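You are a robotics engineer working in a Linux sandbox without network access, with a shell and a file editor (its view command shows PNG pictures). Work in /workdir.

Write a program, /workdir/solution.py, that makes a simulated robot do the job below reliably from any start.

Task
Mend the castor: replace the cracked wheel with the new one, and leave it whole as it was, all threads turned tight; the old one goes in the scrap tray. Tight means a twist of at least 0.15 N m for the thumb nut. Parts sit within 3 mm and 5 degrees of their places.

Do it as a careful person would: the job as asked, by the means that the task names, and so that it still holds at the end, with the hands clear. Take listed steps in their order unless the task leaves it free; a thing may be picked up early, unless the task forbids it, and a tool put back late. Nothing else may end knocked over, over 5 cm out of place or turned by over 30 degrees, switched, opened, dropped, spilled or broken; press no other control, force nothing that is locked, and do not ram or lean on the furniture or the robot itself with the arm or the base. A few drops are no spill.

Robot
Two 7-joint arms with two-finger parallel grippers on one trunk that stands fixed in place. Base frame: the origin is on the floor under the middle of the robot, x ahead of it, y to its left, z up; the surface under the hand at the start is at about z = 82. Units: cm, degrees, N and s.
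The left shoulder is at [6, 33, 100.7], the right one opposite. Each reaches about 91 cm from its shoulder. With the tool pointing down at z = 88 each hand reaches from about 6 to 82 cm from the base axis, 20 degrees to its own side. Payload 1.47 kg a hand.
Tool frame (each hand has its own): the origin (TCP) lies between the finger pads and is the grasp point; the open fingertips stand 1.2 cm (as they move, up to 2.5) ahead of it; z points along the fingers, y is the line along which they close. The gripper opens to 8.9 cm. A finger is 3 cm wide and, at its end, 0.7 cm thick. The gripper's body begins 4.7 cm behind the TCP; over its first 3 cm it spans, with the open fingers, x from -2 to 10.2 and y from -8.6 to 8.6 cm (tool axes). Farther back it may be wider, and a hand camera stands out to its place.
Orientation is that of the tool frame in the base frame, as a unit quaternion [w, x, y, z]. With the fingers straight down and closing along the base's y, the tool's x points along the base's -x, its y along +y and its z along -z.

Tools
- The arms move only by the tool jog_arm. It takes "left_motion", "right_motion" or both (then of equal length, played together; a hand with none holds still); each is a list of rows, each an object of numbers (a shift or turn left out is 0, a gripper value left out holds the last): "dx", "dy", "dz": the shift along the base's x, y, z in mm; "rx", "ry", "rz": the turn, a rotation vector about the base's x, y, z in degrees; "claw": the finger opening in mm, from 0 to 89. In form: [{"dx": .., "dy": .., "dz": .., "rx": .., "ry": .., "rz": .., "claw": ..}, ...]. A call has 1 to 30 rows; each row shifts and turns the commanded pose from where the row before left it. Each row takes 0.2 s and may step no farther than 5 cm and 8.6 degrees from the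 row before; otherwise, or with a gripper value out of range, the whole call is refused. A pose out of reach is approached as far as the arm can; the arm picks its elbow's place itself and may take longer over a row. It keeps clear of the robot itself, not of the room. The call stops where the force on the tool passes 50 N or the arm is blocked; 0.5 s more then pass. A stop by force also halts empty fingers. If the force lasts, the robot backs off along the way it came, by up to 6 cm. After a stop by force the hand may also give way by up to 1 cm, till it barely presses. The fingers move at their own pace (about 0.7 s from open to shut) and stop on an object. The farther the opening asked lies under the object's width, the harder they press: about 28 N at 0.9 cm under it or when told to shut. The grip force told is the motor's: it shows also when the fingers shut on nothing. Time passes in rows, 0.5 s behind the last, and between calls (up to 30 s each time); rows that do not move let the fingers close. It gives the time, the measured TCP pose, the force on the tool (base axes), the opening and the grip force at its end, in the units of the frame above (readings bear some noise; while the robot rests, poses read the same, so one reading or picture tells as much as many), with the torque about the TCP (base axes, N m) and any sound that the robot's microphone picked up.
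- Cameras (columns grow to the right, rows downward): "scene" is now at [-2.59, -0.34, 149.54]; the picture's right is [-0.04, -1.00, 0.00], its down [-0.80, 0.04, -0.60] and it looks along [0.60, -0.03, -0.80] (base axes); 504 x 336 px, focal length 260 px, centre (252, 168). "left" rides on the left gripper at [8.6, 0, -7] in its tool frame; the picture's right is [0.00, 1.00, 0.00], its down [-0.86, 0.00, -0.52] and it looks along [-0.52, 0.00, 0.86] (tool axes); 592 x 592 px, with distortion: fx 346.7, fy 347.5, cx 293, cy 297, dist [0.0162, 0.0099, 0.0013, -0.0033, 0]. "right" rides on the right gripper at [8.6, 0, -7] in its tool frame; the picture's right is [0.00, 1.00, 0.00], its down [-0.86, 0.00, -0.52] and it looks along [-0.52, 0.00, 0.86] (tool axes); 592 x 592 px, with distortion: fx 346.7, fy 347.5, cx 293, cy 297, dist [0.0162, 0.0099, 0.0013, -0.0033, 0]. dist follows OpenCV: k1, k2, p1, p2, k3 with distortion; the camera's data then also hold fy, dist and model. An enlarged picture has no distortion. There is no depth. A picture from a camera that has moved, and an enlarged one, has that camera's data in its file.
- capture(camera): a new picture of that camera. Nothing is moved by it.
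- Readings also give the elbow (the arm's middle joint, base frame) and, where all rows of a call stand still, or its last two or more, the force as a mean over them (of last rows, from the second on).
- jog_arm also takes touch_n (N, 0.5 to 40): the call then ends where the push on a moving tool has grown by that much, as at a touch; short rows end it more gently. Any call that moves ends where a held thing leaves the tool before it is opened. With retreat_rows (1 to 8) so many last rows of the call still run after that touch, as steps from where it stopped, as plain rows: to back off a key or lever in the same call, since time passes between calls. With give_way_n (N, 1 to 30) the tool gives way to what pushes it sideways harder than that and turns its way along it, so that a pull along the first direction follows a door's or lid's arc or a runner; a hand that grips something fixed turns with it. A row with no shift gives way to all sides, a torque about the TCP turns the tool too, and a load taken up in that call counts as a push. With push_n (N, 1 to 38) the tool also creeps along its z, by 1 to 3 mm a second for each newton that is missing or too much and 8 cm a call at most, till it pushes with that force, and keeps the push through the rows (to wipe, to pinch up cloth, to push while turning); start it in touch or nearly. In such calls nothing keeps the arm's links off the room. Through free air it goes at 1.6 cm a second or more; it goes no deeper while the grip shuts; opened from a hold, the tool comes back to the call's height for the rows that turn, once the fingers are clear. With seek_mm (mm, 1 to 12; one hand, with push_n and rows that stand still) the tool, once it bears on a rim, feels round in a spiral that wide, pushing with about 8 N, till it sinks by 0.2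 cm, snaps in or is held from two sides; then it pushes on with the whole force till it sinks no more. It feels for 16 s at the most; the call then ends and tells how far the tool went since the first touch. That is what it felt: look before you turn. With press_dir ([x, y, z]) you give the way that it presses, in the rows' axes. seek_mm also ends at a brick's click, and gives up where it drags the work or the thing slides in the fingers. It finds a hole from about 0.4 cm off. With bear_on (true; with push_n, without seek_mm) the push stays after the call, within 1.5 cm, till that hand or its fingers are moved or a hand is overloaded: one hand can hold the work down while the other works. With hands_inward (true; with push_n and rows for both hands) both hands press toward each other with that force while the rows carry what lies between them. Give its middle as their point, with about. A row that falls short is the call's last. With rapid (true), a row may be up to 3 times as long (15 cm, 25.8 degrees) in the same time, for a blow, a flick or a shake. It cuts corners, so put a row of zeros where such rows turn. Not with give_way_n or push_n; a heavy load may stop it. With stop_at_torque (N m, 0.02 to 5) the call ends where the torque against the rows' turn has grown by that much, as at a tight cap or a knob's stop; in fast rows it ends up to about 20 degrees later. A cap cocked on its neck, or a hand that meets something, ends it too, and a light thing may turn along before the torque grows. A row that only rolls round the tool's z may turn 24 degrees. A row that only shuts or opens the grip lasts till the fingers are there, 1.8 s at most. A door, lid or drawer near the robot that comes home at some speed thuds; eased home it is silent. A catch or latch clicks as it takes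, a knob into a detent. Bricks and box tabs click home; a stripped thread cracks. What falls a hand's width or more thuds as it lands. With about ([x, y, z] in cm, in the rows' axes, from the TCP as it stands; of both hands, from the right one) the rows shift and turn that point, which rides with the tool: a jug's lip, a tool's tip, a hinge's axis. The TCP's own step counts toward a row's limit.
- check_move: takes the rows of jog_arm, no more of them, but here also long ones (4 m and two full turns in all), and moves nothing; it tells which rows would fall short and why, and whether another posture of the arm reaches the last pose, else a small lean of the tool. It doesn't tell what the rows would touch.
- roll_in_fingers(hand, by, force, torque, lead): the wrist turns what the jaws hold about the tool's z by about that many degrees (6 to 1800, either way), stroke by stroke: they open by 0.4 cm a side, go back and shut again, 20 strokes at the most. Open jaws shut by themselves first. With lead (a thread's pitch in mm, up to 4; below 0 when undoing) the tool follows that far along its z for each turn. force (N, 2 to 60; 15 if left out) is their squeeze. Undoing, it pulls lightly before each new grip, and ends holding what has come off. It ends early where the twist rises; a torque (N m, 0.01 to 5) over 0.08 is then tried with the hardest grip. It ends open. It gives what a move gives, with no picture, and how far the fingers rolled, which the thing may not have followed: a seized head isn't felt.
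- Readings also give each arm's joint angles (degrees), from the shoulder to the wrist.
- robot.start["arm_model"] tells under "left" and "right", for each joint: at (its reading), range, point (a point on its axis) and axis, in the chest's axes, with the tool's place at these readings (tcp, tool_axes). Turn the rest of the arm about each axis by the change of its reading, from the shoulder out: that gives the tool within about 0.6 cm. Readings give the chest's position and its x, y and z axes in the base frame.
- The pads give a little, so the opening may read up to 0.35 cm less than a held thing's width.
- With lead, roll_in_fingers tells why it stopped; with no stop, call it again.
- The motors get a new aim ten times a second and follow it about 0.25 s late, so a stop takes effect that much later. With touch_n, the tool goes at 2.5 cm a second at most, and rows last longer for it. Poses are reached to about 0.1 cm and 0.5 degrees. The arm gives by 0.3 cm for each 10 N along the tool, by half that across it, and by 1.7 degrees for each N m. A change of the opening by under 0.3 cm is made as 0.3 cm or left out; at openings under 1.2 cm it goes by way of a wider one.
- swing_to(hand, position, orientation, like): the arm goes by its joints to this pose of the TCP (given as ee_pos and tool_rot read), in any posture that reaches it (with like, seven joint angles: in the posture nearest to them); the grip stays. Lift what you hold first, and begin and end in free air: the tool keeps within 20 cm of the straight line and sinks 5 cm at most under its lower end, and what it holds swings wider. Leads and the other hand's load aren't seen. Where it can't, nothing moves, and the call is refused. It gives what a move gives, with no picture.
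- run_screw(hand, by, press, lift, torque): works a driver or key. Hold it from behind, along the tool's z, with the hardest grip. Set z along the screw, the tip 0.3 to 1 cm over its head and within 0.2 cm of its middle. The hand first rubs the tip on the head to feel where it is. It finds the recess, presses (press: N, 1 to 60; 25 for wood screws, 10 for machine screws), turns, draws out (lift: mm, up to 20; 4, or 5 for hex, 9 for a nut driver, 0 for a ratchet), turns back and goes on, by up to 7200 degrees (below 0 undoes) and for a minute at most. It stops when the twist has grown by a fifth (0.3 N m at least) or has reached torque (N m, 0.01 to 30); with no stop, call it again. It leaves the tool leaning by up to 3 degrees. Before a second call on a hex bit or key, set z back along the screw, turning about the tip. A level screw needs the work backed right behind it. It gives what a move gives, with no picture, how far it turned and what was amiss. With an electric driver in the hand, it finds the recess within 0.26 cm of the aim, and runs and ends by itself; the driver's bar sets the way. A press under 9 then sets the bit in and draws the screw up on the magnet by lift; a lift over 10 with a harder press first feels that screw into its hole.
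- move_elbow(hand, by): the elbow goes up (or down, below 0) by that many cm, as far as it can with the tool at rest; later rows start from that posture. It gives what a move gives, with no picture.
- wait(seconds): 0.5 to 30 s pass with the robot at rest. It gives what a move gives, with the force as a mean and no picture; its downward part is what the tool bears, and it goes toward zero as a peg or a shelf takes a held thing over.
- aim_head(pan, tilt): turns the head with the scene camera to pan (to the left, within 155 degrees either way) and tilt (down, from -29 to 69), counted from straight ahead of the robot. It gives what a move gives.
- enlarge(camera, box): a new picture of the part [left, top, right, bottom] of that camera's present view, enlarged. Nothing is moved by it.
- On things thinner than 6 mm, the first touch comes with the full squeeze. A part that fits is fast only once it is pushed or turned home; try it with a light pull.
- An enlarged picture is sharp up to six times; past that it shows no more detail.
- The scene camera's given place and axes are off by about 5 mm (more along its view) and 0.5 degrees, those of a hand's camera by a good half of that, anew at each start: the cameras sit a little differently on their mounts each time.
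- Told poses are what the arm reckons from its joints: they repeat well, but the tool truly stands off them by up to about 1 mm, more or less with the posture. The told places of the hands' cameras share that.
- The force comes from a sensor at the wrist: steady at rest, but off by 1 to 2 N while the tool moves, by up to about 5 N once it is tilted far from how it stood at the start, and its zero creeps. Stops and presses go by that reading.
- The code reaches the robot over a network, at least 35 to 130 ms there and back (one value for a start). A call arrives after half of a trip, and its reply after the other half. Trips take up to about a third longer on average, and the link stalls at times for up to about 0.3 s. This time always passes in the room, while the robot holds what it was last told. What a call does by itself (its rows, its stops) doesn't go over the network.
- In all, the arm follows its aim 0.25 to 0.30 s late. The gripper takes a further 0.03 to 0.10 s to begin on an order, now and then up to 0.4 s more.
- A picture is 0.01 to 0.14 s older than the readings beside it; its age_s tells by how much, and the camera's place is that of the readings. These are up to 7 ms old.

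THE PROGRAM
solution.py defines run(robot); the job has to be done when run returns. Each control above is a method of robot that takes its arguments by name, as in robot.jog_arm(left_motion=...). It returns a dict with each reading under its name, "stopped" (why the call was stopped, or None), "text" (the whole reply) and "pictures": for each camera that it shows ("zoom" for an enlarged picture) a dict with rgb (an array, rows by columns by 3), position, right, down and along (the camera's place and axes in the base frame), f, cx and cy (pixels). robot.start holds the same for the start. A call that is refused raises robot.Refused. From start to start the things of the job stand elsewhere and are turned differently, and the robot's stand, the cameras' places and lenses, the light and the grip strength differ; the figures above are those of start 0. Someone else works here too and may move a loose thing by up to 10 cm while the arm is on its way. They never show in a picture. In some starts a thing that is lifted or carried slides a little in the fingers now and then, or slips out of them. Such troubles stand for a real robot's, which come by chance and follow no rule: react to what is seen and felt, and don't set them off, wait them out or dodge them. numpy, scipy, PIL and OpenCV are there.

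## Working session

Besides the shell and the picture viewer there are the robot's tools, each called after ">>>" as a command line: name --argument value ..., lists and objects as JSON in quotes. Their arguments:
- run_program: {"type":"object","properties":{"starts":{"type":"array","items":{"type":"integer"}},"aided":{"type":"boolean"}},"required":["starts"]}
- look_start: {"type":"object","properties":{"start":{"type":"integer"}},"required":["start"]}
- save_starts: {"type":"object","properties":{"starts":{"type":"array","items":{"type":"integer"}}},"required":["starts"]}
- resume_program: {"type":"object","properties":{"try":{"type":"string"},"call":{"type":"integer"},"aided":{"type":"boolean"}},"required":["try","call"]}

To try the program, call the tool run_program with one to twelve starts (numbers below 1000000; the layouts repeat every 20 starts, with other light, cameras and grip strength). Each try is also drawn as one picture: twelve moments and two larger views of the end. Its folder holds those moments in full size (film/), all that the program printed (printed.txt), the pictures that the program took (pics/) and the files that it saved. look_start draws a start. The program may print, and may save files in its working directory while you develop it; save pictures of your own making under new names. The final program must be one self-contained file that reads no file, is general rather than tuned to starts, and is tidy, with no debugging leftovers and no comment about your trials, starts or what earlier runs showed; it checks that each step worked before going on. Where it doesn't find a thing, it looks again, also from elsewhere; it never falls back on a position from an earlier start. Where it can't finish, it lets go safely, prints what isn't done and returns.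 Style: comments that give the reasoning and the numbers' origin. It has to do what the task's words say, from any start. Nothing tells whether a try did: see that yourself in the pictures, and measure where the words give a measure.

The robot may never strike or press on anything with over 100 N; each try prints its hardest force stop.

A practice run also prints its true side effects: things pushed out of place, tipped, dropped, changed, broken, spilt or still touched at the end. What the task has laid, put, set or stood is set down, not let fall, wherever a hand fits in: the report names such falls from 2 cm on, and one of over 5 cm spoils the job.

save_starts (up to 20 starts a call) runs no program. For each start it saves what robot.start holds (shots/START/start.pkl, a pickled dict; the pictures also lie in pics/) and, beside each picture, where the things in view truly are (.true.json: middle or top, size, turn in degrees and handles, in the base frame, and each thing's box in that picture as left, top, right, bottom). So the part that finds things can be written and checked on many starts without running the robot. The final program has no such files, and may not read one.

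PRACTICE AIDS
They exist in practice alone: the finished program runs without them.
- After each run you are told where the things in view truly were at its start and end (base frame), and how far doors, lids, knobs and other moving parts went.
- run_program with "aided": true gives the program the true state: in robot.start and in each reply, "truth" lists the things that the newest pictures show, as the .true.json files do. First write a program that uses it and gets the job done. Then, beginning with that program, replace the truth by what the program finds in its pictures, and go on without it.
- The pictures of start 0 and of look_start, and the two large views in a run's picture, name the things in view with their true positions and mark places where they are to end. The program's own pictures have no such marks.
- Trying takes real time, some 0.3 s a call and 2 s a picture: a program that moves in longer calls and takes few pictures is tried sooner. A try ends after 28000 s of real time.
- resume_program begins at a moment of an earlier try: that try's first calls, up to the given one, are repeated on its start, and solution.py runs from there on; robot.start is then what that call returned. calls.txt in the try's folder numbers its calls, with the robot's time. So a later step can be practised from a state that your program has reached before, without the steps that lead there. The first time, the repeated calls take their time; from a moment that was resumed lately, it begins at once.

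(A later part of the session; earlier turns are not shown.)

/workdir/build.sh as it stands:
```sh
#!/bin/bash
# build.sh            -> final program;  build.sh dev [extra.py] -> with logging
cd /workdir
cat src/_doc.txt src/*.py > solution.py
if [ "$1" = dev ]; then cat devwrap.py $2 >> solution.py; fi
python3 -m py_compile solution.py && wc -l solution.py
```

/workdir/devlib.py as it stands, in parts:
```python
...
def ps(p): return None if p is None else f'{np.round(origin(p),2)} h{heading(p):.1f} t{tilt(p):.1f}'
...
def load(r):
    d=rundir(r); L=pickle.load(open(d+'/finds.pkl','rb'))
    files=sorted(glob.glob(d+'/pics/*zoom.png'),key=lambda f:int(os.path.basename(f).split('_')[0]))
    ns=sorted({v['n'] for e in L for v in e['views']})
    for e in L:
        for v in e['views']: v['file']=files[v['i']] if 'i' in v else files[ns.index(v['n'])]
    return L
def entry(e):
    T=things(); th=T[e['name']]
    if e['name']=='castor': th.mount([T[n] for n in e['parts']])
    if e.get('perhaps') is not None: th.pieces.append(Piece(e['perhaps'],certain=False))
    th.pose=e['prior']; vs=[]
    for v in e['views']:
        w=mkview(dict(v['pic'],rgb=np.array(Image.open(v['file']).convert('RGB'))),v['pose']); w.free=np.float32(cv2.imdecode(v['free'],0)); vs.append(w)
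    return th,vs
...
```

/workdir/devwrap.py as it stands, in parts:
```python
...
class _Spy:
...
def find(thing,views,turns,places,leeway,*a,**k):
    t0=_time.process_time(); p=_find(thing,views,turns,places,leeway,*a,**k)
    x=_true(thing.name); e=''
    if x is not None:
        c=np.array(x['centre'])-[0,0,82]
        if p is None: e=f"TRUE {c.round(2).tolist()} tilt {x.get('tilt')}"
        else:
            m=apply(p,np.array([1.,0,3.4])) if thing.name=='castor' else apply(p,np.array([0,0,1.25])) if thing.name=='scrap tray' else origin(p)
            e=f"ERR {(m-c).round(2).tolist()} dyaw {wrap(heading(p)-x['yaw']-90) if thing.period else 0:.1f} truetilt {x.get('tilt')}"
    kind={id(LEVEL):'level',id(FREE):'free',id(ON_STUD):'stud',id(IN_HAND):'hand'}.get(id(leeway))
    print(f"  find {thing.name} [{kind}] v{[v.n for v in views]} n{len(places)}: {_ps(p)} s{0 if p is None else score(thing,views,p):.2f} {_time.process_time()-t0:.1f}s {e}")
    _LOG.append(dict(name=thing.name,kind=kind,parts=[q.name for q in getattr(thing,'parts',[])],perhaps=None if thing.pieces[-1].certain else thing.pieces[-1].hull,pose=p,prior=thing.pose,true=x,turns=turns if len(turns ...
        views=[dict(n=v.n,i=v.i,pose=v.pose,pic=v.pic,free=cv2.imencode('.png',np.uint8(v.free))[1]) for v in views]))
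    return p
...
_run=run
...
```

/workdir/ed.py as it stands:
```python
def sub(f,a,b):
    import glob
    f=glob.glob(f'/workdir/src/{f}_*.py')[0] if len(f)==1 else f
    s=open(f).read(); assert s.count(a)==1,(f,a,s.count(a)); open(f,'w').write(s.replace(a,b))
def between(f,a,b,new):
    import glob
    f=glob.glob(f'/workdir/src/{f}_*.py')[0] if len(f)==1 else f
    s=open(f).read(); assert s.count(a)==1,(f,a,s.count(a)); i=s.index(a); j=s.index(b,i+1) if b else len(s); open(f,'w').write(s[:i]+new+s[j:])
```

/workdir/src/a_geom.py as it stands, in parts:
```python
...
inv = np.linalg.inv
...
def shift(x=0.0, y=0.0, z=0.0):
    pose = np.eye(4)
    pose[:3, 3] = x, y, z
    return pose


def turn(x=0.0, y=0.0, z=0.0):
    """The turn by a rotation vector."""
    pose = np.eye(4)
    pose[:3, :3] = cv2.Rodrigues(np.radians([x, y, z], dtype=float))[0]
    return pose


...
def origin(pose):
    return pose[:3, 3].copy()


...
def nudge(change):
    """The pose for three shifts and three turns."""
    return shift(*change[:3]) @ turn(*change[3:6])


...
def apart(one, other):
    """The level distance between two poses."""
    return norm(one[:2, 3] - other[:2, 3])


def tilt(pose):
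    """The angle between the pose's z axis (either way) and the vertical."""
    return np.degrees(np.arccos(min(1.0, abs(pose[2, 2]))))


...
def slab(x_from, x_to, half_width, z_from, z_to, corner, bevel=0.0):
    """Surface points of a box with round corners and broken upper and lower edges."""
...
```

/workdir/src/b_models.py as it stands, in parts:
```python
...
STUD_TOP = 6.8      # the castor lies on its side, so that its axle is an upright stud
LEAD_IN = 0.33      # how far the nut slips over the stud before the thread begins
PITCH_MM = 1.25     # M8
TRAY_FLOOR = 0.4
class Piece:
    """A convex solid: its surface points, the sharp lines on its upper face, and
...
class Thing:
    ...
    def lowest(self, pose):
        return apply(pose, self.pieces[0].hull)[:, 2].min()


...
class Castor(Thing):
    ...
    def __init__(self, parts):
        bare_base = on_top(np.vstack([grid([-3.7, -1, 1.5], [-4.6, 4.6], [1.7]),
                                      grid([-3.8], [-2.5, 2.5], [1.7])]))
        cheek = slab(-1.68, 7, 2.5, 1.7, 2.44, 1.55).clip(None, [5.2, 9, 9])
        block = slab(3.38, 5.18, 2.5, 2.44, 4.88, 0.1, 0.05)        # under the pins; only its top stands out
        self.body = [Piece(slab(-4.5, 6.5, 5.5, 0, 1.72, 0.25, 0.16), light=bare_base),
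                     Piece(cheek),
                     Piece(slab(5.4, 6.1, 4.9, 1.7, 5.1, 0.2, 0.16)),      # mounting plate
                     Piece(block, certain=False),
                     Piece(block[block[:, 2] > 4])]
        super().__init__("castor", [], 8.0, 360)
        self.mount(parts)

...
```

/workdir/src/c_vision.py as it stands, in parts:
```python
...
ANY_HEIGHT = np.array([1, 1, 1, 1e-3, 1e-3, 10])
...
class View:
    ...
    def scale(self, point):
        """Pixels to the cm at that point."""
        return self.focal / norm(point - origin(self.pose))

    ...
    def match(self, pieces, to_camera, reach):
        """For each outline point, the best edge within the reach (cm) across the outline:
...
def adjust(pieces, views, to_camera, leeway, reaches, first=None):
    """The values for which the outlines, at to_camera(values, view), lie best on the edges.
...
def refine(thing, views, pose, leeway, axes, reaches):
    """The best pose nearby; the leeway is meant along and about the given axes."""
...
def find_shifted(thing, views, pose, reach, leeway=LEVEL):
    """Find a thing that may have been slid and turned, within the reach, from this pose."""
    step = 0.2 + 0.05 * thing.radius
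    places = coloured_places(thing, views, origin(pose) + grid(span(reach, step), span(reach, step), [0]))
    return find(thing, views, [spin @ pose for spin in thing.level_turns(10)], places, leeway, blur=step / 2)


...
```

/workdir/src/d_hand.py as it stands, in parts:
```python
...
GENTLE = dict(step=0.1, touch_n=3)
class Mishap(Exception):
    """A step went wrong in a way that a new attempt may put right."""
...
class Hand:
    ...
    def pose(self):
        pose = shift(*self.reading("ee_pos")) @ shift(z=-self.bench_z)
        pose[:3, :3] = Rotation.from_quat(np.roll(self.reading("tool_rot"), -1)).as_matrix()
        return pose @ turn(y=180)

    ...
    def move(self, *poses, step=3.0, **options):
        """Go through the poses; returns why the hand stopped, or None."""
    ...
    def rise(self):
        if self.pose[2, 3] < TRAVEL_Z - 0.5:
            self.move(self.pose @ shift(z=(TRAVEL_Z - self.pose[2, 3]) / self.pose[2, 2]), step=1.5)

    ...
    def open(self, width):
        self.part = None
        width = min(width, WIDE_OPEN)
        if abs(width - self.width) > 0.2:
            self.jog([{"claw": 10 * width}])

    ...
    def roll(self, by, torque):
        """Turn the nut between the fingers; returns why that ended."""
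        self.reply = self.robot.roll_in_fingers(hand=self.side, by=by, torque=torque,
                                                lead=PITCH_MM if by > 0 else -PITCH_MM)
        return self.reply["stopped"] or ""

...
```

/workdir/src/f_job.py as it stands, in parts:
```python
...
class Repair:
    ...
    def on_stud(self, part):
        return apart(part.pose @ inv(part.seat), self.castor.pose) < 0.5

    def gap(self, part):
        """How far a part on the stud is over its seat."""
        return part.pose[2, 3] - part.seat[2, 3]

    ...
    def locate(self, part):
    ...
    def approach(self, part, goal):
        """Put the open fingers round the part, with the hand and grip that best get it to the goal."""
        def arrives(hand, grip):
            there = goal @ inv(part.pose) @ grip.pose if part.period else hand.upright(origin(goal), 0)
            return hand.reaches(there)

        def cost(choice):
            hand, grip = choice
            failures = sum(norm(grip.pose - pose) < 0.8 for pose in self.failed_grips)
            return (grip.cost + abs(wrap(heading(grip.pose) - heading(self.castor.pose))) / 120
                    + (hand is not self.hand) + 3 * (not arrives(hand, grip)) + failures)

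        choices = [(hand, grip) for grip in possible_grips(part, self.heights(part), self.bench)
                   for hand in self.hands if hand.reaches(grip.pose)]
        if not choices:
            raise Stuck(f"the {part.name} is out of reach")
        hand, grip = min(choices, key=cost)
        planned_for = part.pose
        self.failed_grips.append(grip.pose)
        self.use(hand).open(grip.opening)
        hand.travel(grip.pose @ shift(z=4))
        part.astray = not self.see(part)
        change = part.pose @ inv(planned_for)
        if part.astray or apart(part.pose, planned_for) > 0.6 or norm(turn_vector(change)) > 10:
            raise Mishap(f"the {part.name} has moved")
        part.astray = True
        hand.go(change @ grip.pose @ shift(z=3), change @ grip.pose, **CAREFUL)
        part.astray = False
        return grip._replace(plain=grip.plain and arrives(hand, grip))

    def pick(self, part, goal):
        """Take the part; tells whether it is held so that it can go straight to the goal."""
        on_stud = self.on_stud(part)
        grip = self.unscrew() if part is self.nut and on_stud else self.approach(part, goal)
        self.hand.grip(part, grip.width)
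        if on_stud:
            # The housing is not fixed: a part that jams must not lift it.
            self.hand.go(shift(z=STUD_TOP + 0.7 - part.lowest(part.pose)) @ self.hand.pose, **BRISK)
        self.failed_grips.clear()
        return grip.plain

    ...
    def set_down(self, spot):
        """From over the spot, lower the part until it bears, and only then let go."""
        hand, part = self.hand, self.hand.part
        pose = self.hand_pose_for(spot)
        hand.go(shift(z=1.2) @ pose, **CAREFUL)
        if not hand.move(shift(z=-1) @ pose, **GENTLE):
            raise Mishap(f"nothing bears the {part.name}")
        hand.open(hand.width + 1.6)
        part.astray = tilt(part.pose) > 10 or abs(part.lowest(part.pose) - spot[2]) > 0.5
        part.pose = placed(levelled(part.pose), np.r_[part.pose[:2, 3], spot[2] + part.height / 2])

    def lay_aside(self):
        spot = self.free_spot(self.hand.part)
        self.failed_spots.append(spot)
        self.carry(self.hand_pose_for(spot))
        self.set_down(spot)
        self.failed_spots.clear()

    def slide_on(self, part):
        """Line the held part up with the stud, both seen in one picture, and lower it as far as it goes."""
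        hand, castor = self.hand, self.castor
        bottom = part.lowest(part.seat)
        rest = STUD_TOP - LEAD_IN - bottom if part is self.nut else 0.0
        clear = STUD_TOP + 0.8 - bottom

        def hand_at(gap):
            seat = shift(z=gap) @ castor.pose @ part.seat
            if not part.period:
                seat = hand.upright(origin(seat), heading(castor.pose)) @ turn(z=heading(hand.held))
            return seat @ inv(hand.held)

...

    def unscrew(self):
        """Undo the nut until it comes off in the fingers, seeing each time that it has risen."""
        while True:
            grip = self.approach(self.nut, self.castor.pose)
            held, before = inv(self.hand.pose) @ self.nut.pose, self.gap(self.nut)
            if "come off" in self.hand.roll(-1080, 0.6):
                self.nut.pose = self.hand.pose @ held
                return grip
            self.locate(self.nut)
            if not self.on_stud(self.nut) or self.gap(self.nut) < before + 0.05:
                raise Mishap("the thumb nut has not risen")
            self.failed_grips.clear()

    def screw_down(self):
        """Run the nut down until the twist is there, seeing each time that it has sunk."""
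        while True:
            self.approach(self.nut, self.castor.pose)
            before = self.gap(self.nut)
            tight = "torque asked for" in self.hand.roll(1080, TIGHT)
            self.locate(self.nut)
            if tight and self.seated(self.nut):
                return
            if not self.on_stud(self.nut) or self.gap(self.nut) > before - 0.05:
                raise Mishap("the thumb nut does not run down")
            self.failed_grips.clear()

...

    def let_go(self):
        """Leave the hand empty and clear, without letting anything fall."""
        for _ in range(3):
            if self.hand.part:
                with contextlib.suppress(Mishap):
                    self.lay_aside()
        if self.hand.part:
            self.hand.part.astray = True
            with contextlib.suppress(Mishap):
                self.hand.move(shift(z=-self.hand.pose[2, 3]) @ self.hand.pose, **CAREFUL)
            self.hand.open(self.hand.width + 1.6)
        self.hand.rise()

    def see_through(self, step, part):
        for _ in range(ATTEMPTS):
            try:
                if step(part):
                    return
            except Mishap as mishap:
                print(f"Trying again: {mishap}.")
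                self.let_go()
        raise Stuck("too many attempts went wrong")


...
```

View /workdir/pics/a.png

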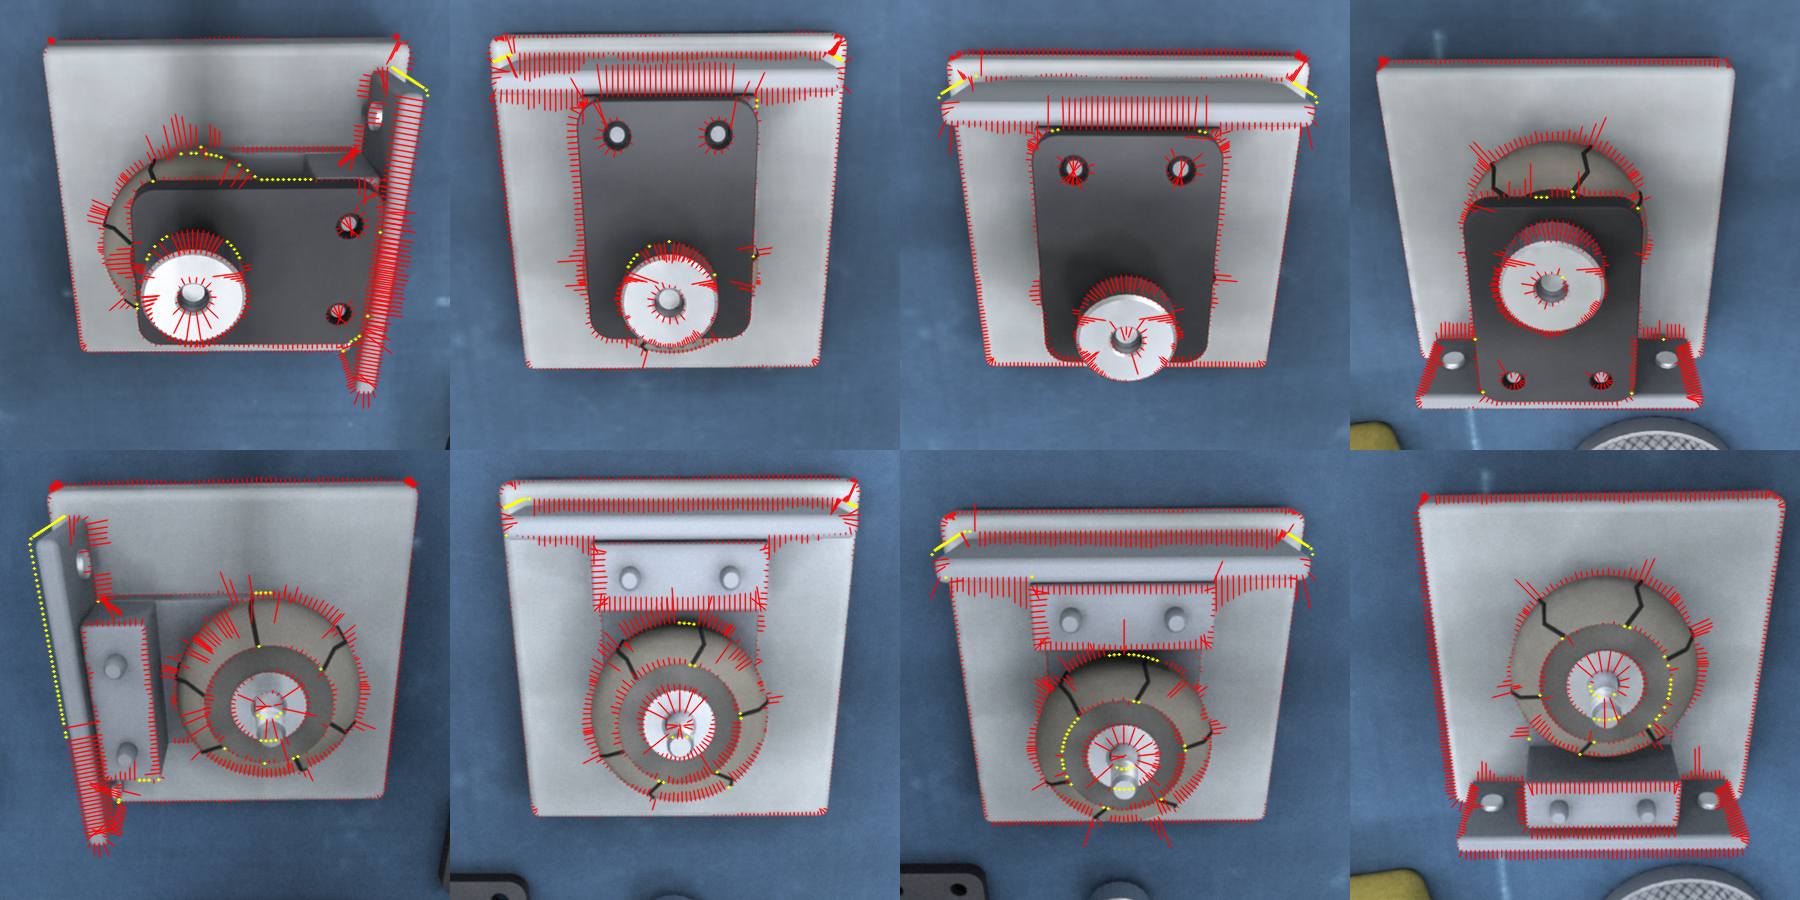

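```bash
cd /workdir && cat > t5.py <<'E'
exec(open('devlib.py').read())
L=load(15); G=[[],[]]
for e in L:
    if e['kind'] is None:
        left=e['views'][0]['n']>200
        if left: e['parts']=['cracked wheel']
        th,vs=entry(e); p=find_shifted(th,vs,e['prior'],3,ANY_HEIGHT); G[left].append((th,vs[0],inv(vs[0].pose)@p))
S=[]
for g in G:
    th=g[0][0]; V=[a[1] for a in g]; th.pieces[2].certain=False; th.pieces[4].certain=False
    at=lambda x: shift(48+x[6],2+x[7])@turn(z=x[8])
    x=adjust(th.pieces,V,lambda x,v: inv(v.pose@nudge(x))@at(x),np.array([.5]*6+[2,2,5]),(0.2,0.2,0.12,0.08,0.08),[a[2] for a in g]); print(x.round(3))
    for v in V:
        v.pose=v.pose@nudge(x); S.append((th,v,refine(th,[v],at(x),ANY_HEIGHT,np.eye(4),(0.1,0.08))))
        print('   ',ps(S[-1][2]))
def cost(k,hull):
    c=n=0
    for th,v,p in S:
        ps_=[Piece(hull)]+[Piece(q.hull,certain=False) for q in th.pieces[k+1:]]
        P,N,off,clear,iv=v.match(ps_,inv(v.pose)@p,0.2)
        d=abs(off)/v.scale(origin(p)); c+=((1-clear*np.exp(-(d/0.06)**2))*iv).sum(); n+=iv.sum()
    return c/n
def fit(k,mk,x):
    x=np.array(x); best=cost(k,mk(x))
    for st in (0.1,0.05,0.025):
        while True:
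            c=[(cost(k,mk(x+s*st*u)),tuple(x+s*st*u)) for u in np.eye(len(x)) for s in (1,-1)]
            if min(c)[0]>=best: break
            best,x=min(c)[0],np.array(min(c)[1])
    print(k,x.round(3),round(best,3))
for z in (5.0,5.3): fit(2,lambda x:slab(x[0],x[1],x[2],1.7,x[3],0.2,0.16),[5.3,5.95,4.75,z])
S=S[-5:]
fit(4,lambda x:slab(x[0],x[1],x[2],x[3]-0.1,x[3],0.1,0.05),[3.38,5.18,2.5,4.88])
E
python3 t5.py
```

```text
[ 0.377  0.02   0.409 -0.155 -0.251  0.225  0.066  0.073 -0.156]
    [48.06  2.1   0.  ] h-0.1 t0.0
    [48.06  2.07  0.05] h-0.2 t0.0
    [4.809e+01 2.090e+00 1.000e-02] h-0.1 t0.0
    [48.06  2.07  0.  ] h-0.2 t0.0
    [48.06  2.07 -0.05] h-0.1 t0.0
    [ 4.806e+01  2.080e+00 -1.000e-02] h-0.2 t0.0
    [48.07  2.08 -0.06] h-0.1 t0.0
    [ 4.803e+01  2.060e+00 -2.000e-02] h-0.1 t0.0
    [48.05  2.08 -0.  ] h-0.1 t0.0
    [4.809e+01 2.070e+00 1.000e-02] h-0.2 t0.0
    [ 4.804e+01  2.080e+00 -1.000e-02] h-0.1 t0.0
    [ 4.809e+01  2.070e+00 -1.000e-02] h-0.2 t0.0
    [4.809e+01 2.060e+00 1.000e-02] h-0.3 t0.0
[-0.423 -0.089  0.522 -0.135 -0.105 -0.032 -0.06  -0.072  0.494]
    [4.795e+01 1.940e+00 2.000e-02] h0.4 t0.0
    [4.793e+01 1.920e+00 2.000e-02] h0.5 t0.0
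    [ 4.795e+01  1.930e+00 -2.000e-02] h0.5 t0.0
    [ 4.792e+01  1.930e+00 -2.000e-02] h0.5 t0.0
    [47.96  1.92  0.  ] h0.4 t0.0
2 [5.35  6.075 4.825 5.1  ] 0.431
2 [5.4  5.9  4.85 5.35] 0.298
4 [3.405 5.18  2.5   4.93 ] 0.183
```

```bash
cd /workdir && python3 - <<'E'
from ed import *
sub('b','slab(5.4, 6.1, 4.9, 1.7, 5.1, 0.2, 0.16)),      #','slab(5.4, 5.9, 4.85, 1.7, 5.35, 0.2, 0.16)),     #')
sub('b','slab(3.38, 5.18, 2.5, 2.44, 4.88, 0.1, 0.05) ','slab(3.4, 5.18, 2.5, 2.44, 4.92, 0.1, 0.05)  ')
sub('b','LEAD_IN = 0.33      # how far the nut slips over the stud before the thread begins','THREAD_RUN = 0.78   # how far over its seat the nut rests before the thread takes it')
sub('f','STUD_TOP - LEAD_IN - bottom if','THREAD_RUN if')
sub('f','''        return apart(part.pose @ inv(part.seat), self.castor.pose) < 0.5
''','''        bore = part.pose @ shift(-part.seat[0, 3])
        return apart(bore, self.castor.pose) < 0.5 and tilt(bore) < 8 and part.lowest(part.pose) < STUD_TOP
''')
sub('f','''3 * (not arrives(hand, grip)) + failures)''','''3 * (not arrives(hand, grip)) + failures
                    + 10 * (on_stud and not grip.plain))''')
sub('f','''        choices = [(hand''','''        on_stud = self.on_stud(part)
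        choices = [(hand''')
between('f','    def unscrew(self):','    def screw_down','''    def unscrew(self):
        """Undo the nut, seeing each time that it has risen; ends with the fingers round the free nut."""
        nut = self.nut
        while True:
            grip = self.approach(nut, self.castor.pose)
            held, before = inv(self.hand.pose) @ nut.pose, self.gap(nut)
            turns = np.clip((THREAD_RUN - before) / PITCH + 1, 1, 3)
            if "come off" in self.hand.roll(-360 * turns, 0.6):
                nut.pose = self.hand.pose @ held
                return grip
            undone = before + PITCH * abs(self.hand.reply["fingers rolled"]) / 360
            self.locate(nut)
            # The wrist does not always feel the thread let go: the nut then just stays at its top.
            if not self.on_stud(nut) or self.gap(nut) > THREAD_RUN - PITCH and undone > THREAD_RUN + PITCH / 2:
                return self.approach(nut, self.castor.pose)
            if self.gap(nut) < before + PITCH / 2:
                raise Mishap("the thumb nut has not risen")

''')
sub('f','self.gap(self.nut) > before - 0.05','self.gap(self.nut) > before - PITCH / 2')
sub('b','PITCH_MM = 1.25     # M8','PITCH = 0.125       # M8')
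sub('d','''by=by, torque=torque,
                                                lead=PITCH_MM if by > 0 else -PITCH_MM)''','''by=float(by), torque=torque,
                                                lead=float(np.copysign(10 * PITCH, by)))''')
sub('f','part.astray = tilt(part.pose) > 10 or abs(','part.astray = abs(')
between('f','    def let_go(self):','    def see_through','''    def let_go(self):
        """Leave the hand empty and clear, without letting anything fall or dragging the castor."""
        hand = self.hand
        for _ in range(3):
            if hand.part and not self.on_stud(hand.part):
                with contextlib.suppress(Mishap):
                    self.lay_aside()
        if hand.part:
            with contextlib.suppress(Mishap):
                hand.move(shift(z=-hand.pose[2, 3]) @ hand.pose, **GENTLE)
            hand.open(hand.width + 1.6)
        hand.rise()

''')
E
./build.sh dev
cat > log.sh <<'E'
#!/bin/bash
# log.sh RUN [from-regex] : condensed log
f=$(ls -d /workdir/runs/$(printf %03d $1)_*)/printed.txt
awk "/${2:-.}/,0" $f | cut -c1-${W:-175}
E
chmod +x log.sh
# keep the tool replies short: pad the end of the log
python3 - <<'E'
from ed import *
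sub('/workdir/devwrap.py',"    t0=_time.process_time()\n    try: _run(_Spy(robot))\n    except Exception: print(_tb.format_exc())\n",
"""    t0=_time.process_time()
    with open('log.txt','w') as f, contextlib.redirect_stdout(f):
        try: _run(_Spy(robot))
        except Exception: print('CRASH',_tb.format_exc())
    text=open('log.txt').read()
    print(' | '.join(l[:70] for l in text.splitlines() if l.startswith(('Trying','Stopped'))), 'DONE',text.count('Done:'), text[text.find('CRASH'):][-600:] if 'CRASH' in text else '')
""")
sub('/workdir/log.sh','printed.txt','log.txt')
E
./build.sh dev
```

```text
1332 solution.py
1335 solution.py
```

>>> run_program --starts '[0,1]' --aided true

```text
start 0: the program ran to its end; ended at 690 s after 213 calls; force stops 0; side effects: none; picture: runs/018_start0/film.png
truly, at the start (base frame, cm): wheel middle [52.7, -17.7, 83.1], turned -7.0 degrees; black cover plate middle [49.7, 2.0, 87.3], turned -90.0 degrees; thumb nut middle [48.0, 2.0, 88.5], turned -90.0 degrees; cracked wheel middle [48.0, 2.0, 85.8], turned -90.0 degrees; scrap top [48.0, 20.0, 82.4], turned -90.0 degrees; scrap tray middle [48.0, 20.0, 83.2], turned -90.0 degrees; castor housing middle [49.0, 2.0, 85.4], turned -90.0 degrees; pen pot middle [63.0, 6.0, 86.9], turned 90.0 degrees; sponge middle [63.0, -10.0, 83.6]; silver binder clip arm middle [63.9, -22.3, 83.4], turned to -0.0 degrees (shut 0.0, open 30.0); black binder clip arm middle [62.1, -29.7, 83.4], turned to -0.0 degrees (shut 0.0, open 30.0); silver binder clip middle [64.0, -23.1, 82.7], turned -170.0 degrees; black binder clip middle [61.3, -30.0, 82.7], turned 110.0 degrees; sharpener crank middle [73.0, 27.6, 93.2], turned to 0.0 degrees (shut 0.0,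 open 360.0)
truly, at the end (base frame, cm): wheel middle [47.9, 2.0, 85.8], turned -7.0 degrees; black cover plate middle [49.7, 2.0, 87.3], turned -90.0 degrees; thumb nut middle [47.9, 2.0, 88.5], turned 105.0 degrees; cracked wheel middle [48.0, 20.1, 83.5], turned -89.0 degrees; scrap top [48.0, 20.0, 82.4], turned -90.0 degrees; scrap tray middle [48.0, 20.0, 83.2], turned -90.0 degrees
truly, parts that move: silver binder clip arm turns from 0 (shut) to 30 (open) degrees: -0 at the start, -0 to -0 on the way, -0 at the end; black binder clip arm turns from 0 (shut) to 30 (open) degrees: -0 at the start, -0 to -0 on the way, -0 at the end; sharpener crank turns from 0 (shut) to 360 (open) degrees: 0 at the start, 0 to 0 on the way, 0 at the end
Trying again: the cover plate is not between the fingers. DONE 6 
END robot time 690.3 calls 213 pics 51 cpu 42

start 1: the program ran to its end; ended at 627 s after 189 calls; force stops 0; side effects: none; picture: runs/018_start1/film.png
truly, at the start (base frame, cm): wheel middle [41.5, -6.3, 83.1], turned 150.0 degrees; black cover plate middle [39.7, 7.0, 87.3], turned -90.0 degrees; thumb nut middle [38.0, 7.0, 88.5], turned -90.0 degrees; cracked wheel middle [38.0, 7.0, 85.8], turned -90.0 degrees; scrap top [38.0, 25.0, 82.4], turned -90.0 degrees; scrap tray middle [38.0, 25.0, 83.2], turned -90.0 degrees; sharpener crank middle [63.0, 32.6, 93.2], turned to 0.0 degrees (shut 0.0, open 360.0); pen pot middle [53.0, 11.0, 86.9], turned 90.0 degrees; castor housing middle [39.0, 7.0, 85.4], turned -90.0 degrees; sponge middle [53.0, -5.0, 83.6]; silver binder clip arm middle [53.9, -17.3, 83.4], turned to -0.0 degrees (shut 0.0, open 30.0); silver binder clip middle [54.0, -18.2, 82.7], turned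 -170.0 degrees; black binder clip arm middle [52.1, -24.7, 83.4], turned to -0.0 degrees (shut 0.0, open 30.0); black binder clip middle [51.3, -25.0, 82.7], turned 110.0 degrees; white marking chalk middle [62.8, -15.1, 82.3], turned 115.0 degrees; masking tape middle [55.0, -35.0, 83.2], turned 90.0 degrees
truly, at the end (base frame, cm): wheel middle [37.9, 7.1, 85.8], turned 146.0 degrees; black cover plate middle [39.7, 7.1, 87.3], turned -91.0 degrees; thumb nut middle [37.9, 7.1, 88.5], turned 12.0 degrees; cracked wheel middle [38.0, 25.0, 83.5], turned -85.0 degrees; scrap top [38.0, 25.0, 82.4], turned -90.0 degrees; scrap tray middle [38.0, 25.0, 83.2], turned -90.0 degrees; masking tape middle [55.0, -35.0, 83.2], turned 90.0 degrees; black binder clip arm middle [52.1, -24.7, 83.4], turned to -0.0 degrees (shut 0.0, open 30.0); sharpener crank middle [63.0, 32.6, 93.2], turned to 0.0 degrees (shut 0.0, open 360.0); black binder clip middle [51.3, -25.0, 82.7], turned 110.0 degrees; black pattern weight middle [57.0, -52.0, 84.7], turned 90.0 degrees
truly, parts that move: sharpener crank turns from 0 (shut) to 360 (open) degrees: 0 at the start, 0 to 0 on the way, 0 at the end; silver binder clip arm turns from 0 (shut) to 30 (open) degrees: -0 at the start, -0 to -0 on the way, -0 at the end; black binder clip arm turns from 0 (shut) to 30 (open) degrees: -0 at the start, -0 to -0 on the way, -0 at the end
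 DONE 6 
END robot time 626.8 calls 189 pics 43 cpu 25
```

```bash
cd /workdir && ls && ls runs | tail -20 && wc -l src/* && cat src/_doc.txt src/a_geom.py src/b_models.py
```

```text
G.pkl
__pycache__
build.sh
devlib.py
devwrap.py
ed.py
fitgeo.py
geo.pkl
lib0.py
log.sh
mont.py
pics
runs
shots
show.py
solution.py
src
start0
t1.py
t2.py
t3.py
t4.py
t5.py
truthtab.py
x.npy
x.py
x_common.py
002_start0
003_start0
004_start0
005_start0
006_start0
007_start0
008_start0
009_start0
010_start0
011_start0
012_start0
013_start0
014_start0
015_start0
016_start0
017_start0
018_start0
018_start1
   10 src/_doc.txt
  120 src/a_geom.py
  142 src/b_models.py
  288 src/c_vision.py
  215 src/d_hand.py
   85 src/e_bench.py
  395 src/f_job.py
 1255 total
"""Mend the castor: replace its cracked wheel with the new one.

The castor lies on its side, with wheel, cover plate and thumb nut stacked on an upright stud.
The nut and the plate come off and are laid aside, the cracked wheel goes in the scrap tray,
and the new wheel, the plate and the nut go on. The scene camera finds things roughly; a hand
camera, calibrated on the castor, fits their outlines to a few tenths of a millimetre. Each
step is repeated until a fresh look shows it done, which also covers a part that someone has
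moved or that has slipped out of the fingers.
"""

import collections
import contextlib
import itertools

import cv2
import numpy as np
from scipy.spatial.transform import Rotation


# ---------------------------------------------------------------------------
# Frames: every pose is a 4 x 4 matrix, in cm; angles are in degrees.
# ---------------------------------------------------------------------------

inv = np.linalg.inv
norm = np.linalg.norm


def unit(vectors):
    return vectors / (norm(vectors, axis=-1, keepdims=True) + 1e-9)


def shift(x=0.0, y=0.0, z=0.0):
    pose = np.eye(4)
    pose[:3, 3] = x, y, z
    return pose


def turn(x=0.0, y=0.0, z=0.0):
    """The turn by a rotation vector."""
    pose = np.eye(4)
    pose[:3, :3] = cv2.Rodrigues(np.radians([x, y, z], dtype=float))[0]
    return pose


def turn_vector(pose):
    return Rotation.from_matrix(pose[:3, :3]).as_rotvec(degrees=True)


def origin(pose):
    return pose[:3, 3].copy()


def placed(pose, point):
    """The same orientation at another point."""
    pose = pose.copy()
    pose[:3, 3] = point
    return pose


def nudge(change):
    """The pose for three shifts and three turns."""
    return shift(*change[:3]) @ turn(*change[3:6])


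def apply(pose, points):
    return points @ pose[:3, :3].T + pose[:3, 3]


def heading(pose):
    """How far the pose is turned about the vertical."""
    return np.degrees(np.arctan2(pose[1, 0] - pose[0, 1], pose[0, 0] + pose[1, 1]))


def levelled(pose):
    return placed(turn(z=heading(pose)), origin(pose))


def wrap(angle, about=0.0):
    return (angle - about + 180) % 360 - 180 + about


def apart(one, other):
    """The level distance between two poses."""
    return norm(one[:2, 3] - other[:2, 3])


def tilt(pose):
    """The angle between the pose's z axis (either way) and the vertical."""
    return np.degrees(np.arccos(min(1.0, abs(pose[2, 2]))))


def grid(*axes):
    return np.array(list(itertools.product(*axes)), float)


def span(reach, step):
    """Values about zero, out to the reach on both sides."""
    count = int(round(reach / step))
    return np.arange(-count, count + 1) * step


def hull_corners(flat):
    return cv2.convexHull(np.float32(flat), returnPoints=False)[:, 0]


def beyond(flat, points):
    """How far each of the points lies outside the convex hull of others, all in one plane."""
    corners = flat[hull_corners(flat)]
    outward = unit((np.roll(corners, -1, axis=0) - corners)[:, ::-1] * [1, -1])
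    return (points @ outward.T - (corners * outward).sum(axis=1)).max(axis=-1)


def circle(radius, z, x=0.0, y=0.0, count=48):
    angle = np.linspace(0, 2 * np.pi, count, endpoint=False)
    return np.c_[x + radius * np.cos(angle), y + radius * np.sin(angle), np.full(count, z)]


def slab(x_from, x_to, half_width, z_from, z_to, corner, bevel=0.0):
    """Surface points of a box with round corners and broken upper and lower edges."""
    rings = ((corner - bevel, z_from), (corner, z_from + bevel),
             (corner, z_to - bevel), (corner - bevel, z_to))
    return np.vstack([circle(radius, z, x, y, 16)
                      for x in (x_from + corner, x_to - corner)
                      for y in (corner - half_width, half_width - corner)
                      for radius, z in rings])


def lathe(*profile):
    """Surface points of a round part from its (radius, height) pairs, mirrored about z = 0."""
    return np.vstack([circle(radius, side * z) for radius, z in profile for side in (1, -1)])


# ---------------------------------------------------------------------------
# The things of the job. Their sizes were measured from pictures taken all
# round them. From here on, z = 0 is the top of the bench.
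# ---------------------------------------------------------------------------

STUD_TOP = 6.8      # the castor lies on its side, so that its axle is an upright stud
THREAD_RUN = 0.78   # how far over its seat the nut rests before the thread takes it
PITCH = 0.125       # M8
TRAY_FLOOR = 0.4


class Piece:
    """A convex solid: its surface points, the sharp lines on its upper face, and
    per colour some spots (point and normal) that should show that colour.
    One that is not certain to be there is not looked for, but hides what is behind it."""

    def __init__(self, hull, lines=(), certain=True, **spots):
        self.hull, self.lines, self.certain, self.spots = hull, lines, certain, spots

    def shifted(self, by):
        return Piece(self.hull + by, [line + by for line in self.lines],
                     **{name: spots + np.r_[by, 0, 0, 0] for name, spots in self.spots.items()})


def on_top(points):
    return np.c_[points, np.tile([0, 0, 1], (len(points), 1))]


def on_both_faces(points):
    return np.vstack([on_top(points), on_top(points) * [1, 1, -1, 1, 1, -1]])


def on_rim(radius, z, slope):
    """Spots round a round part, with normals that rise (and fall) by the slope."""
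    up = np.radians(slope)
    spots = np.c_[circle(radius, z, count=14), circle(np.cos(up), np.sin(up), count=14)]
    return np.vstack([spots, spots * [1, 1, -1, 1, 1, -1]])


class Thing:
    """Something to be found. It looks the same every `period` degrees (0: it is round)."""

    def __init__(self, name, pieces, radius, period):
        self.name, self.pieces, self.radius, self.period = name, pieces, radius, period
        self.pose = None

    def level_turns(self, step):
        return [turn(z=angle) for angle in range(0, self.period or 1, step)]

    def all_turns(self):
        """Every way to lie, lean or stand, some 20 degrees apart."""
        leans = [turn(lean * np.cos(way), lean * np.sin(way))
                 for lean, count in ((0, 1), (20, 6), (42, 10), (65, 14), (90, 16))
                 for way in np.linspace(0, 2 * np.pi, count, endpoint=False)]
        return [lean @ spin for lean in leans for spin in self.level_turns(24)]

    def solids(self):
        return [piece.hull for piece in self.pieces]

    def middle(self):
        points = np.vstack([piece.hull for piece in self.pieces])
        return apply(self.pose, (points.min(axis=0) + points.max(axis=0)) / 2)

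    def lowest(self, pose):
        return apply(pose, self.pieces[0].hull)[:, 2].min()


class Part(Thing):
    """A thing that goes on the stud. Its origin is its middle; `seat` is its pose in the castor."""

    def __init__(self, name, piece, radius, period, width, height, seat):
        super().__init__(name, [piece], radius, period)
        self.width, self.height, self.seat = width, height, seat
        self.astray = False     # it may no longer lie as its pose says


class Castor(Thing):
    """The housing with the parts that sit on it. Its origin is on the bench under the stud,
    and x points to the two pins."""

    def __init__(self, parts):
        bare_base = on_top(np.vstack([grid([-3.7, -1, 1.5], [-4.6, 4.6], [1.7]),
                                      grid([-3.8], [-2.5, 2.5], [1.7])]))
        cheek = slab(-1.68, 7, 2.5, 1.7, 2.44, 1.55).clip(None, [5.2, 9, 9])
        block = slab(3.4, 5.18, 2.5, 2.44, 4.92, 0.1, 0.05)         # under the pins; only its top stands out
        self.body = [Piece(slab(-4.5, 6.5, 5.5, 0, 1.72, 0.25, 0.16), light=bare_base),
                     Piece(cheek),
                     Piece(slab(5.4, 5.9, 4.85, 1.7, 5.35, 0.2, 0.16)),     # mounting plate
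                     Piece(block, certain=False),
                     Piece(block[block[:, 2] > 4])]
        super().__init__("castor", [], 8.0, 360)
        self.mount(parts)

    def mount(self, parts, perhaps=None):
        """Note which parts are seated, and which may or may not be on the stud above them."""
        self.parts = parts
        self.pieces = self.body + [part.pieces[0].shifted(origin(part.seat)) for part in parts]
        if perhaps:
            hull = apply(perhaps.seat, perhaps.pieces[0].hull)
            self.pieces.append(Piece(np.vstack([hull, hull + [0, 0, 0.9]]), certain=False))

    def solids(self):
        return [piece.hull for piece in self.pieces if piece.certain] + [circle(0.4, STUD_TOP)]


def make_wheel(name, tyre):
    piece = Piece(lathe((2.82, 0.15), (2.76, 0.55), (2.52, 0.88), (1.91, 1.09)),
                  [circle(1.91, 1.09), circle(1.11, 1.1), circle(0.43, 1.0)],     # disc, hub, bore
                  **{tyre: np.vstack([on_rim(2.3, 0.95, 70), on_rim(2.8, 0.3, 0)]),
                     "light": on_both_faces(circle(0.8, 1.1, count=8))})
    return Part(name, piece, 2.8, 0, 5.6, 2.2, shift(z=3.8))


def make_plate():
    holes = [circle(0.485, 0.4, -1.75), circle(0.37, 0.4, 2.55, 1.4), circle(0.37, 0.4, 2.55, -1.4)]
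    piece = Piece(slab(-3.45, 3.45, 2.5, -0.4, 0.4, 0.7, 0.06), holes,
                  dark=on_both_faces(grid([-2.8, -0.8, 1.2, 2.9], [-1.9, 0, 1.9], [0.4])))
    return Part("cover plate", piece, 4.0, 360, 5.0, 0.8, shift(1.75, 0, 5.3))


def make_nut():
    # Its side is a mirror, and light only where it faces the ceiling.
    piece = Piece(lathe((1.4, 0.63), (1.3, 0.75)), [circle(1.4, 0.63), circle(0.44, 0.67)],
                  light=np.vstack([on_both_faces(circle(0.9, 0.75, count=10)), on_rim(1.4, 0.3, 0)]))
    return Part("thumb nut", piece, 1.5, 0, 2.8, 1.5, shift(z=6.45))


class Tray(Thing):
    def __init__(self):
        piece = Piece(slab(-5.5, 5.5, 5.5, 0, 2.5, 0.75, 0.09),
                      red=on_top(grid([-4.2, 0, 4.2], [-4.2, 0, 4.2], [1.5])))
        super().__init__("scrap tray", [piece], 7.5, 90)

    def solids(self):
        wall = grid([5.2, 5.5], [-5.5, 5.5], [2.5])
        return [grid([-5.5, 5.5], [-5.5, 5.5], [TRAY_FLOOR])] + [apply(turn(z=90 * side), wall) for side in range(4)]

    def contains(self, part):
        points = apply(inv(self.pose) @ part.pose, part.pieces[0].hull)
        return abs(points[:, :2]).max() < 5.4 and points[:, 2].min() < TRAY_FLOOR + 0.4
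```

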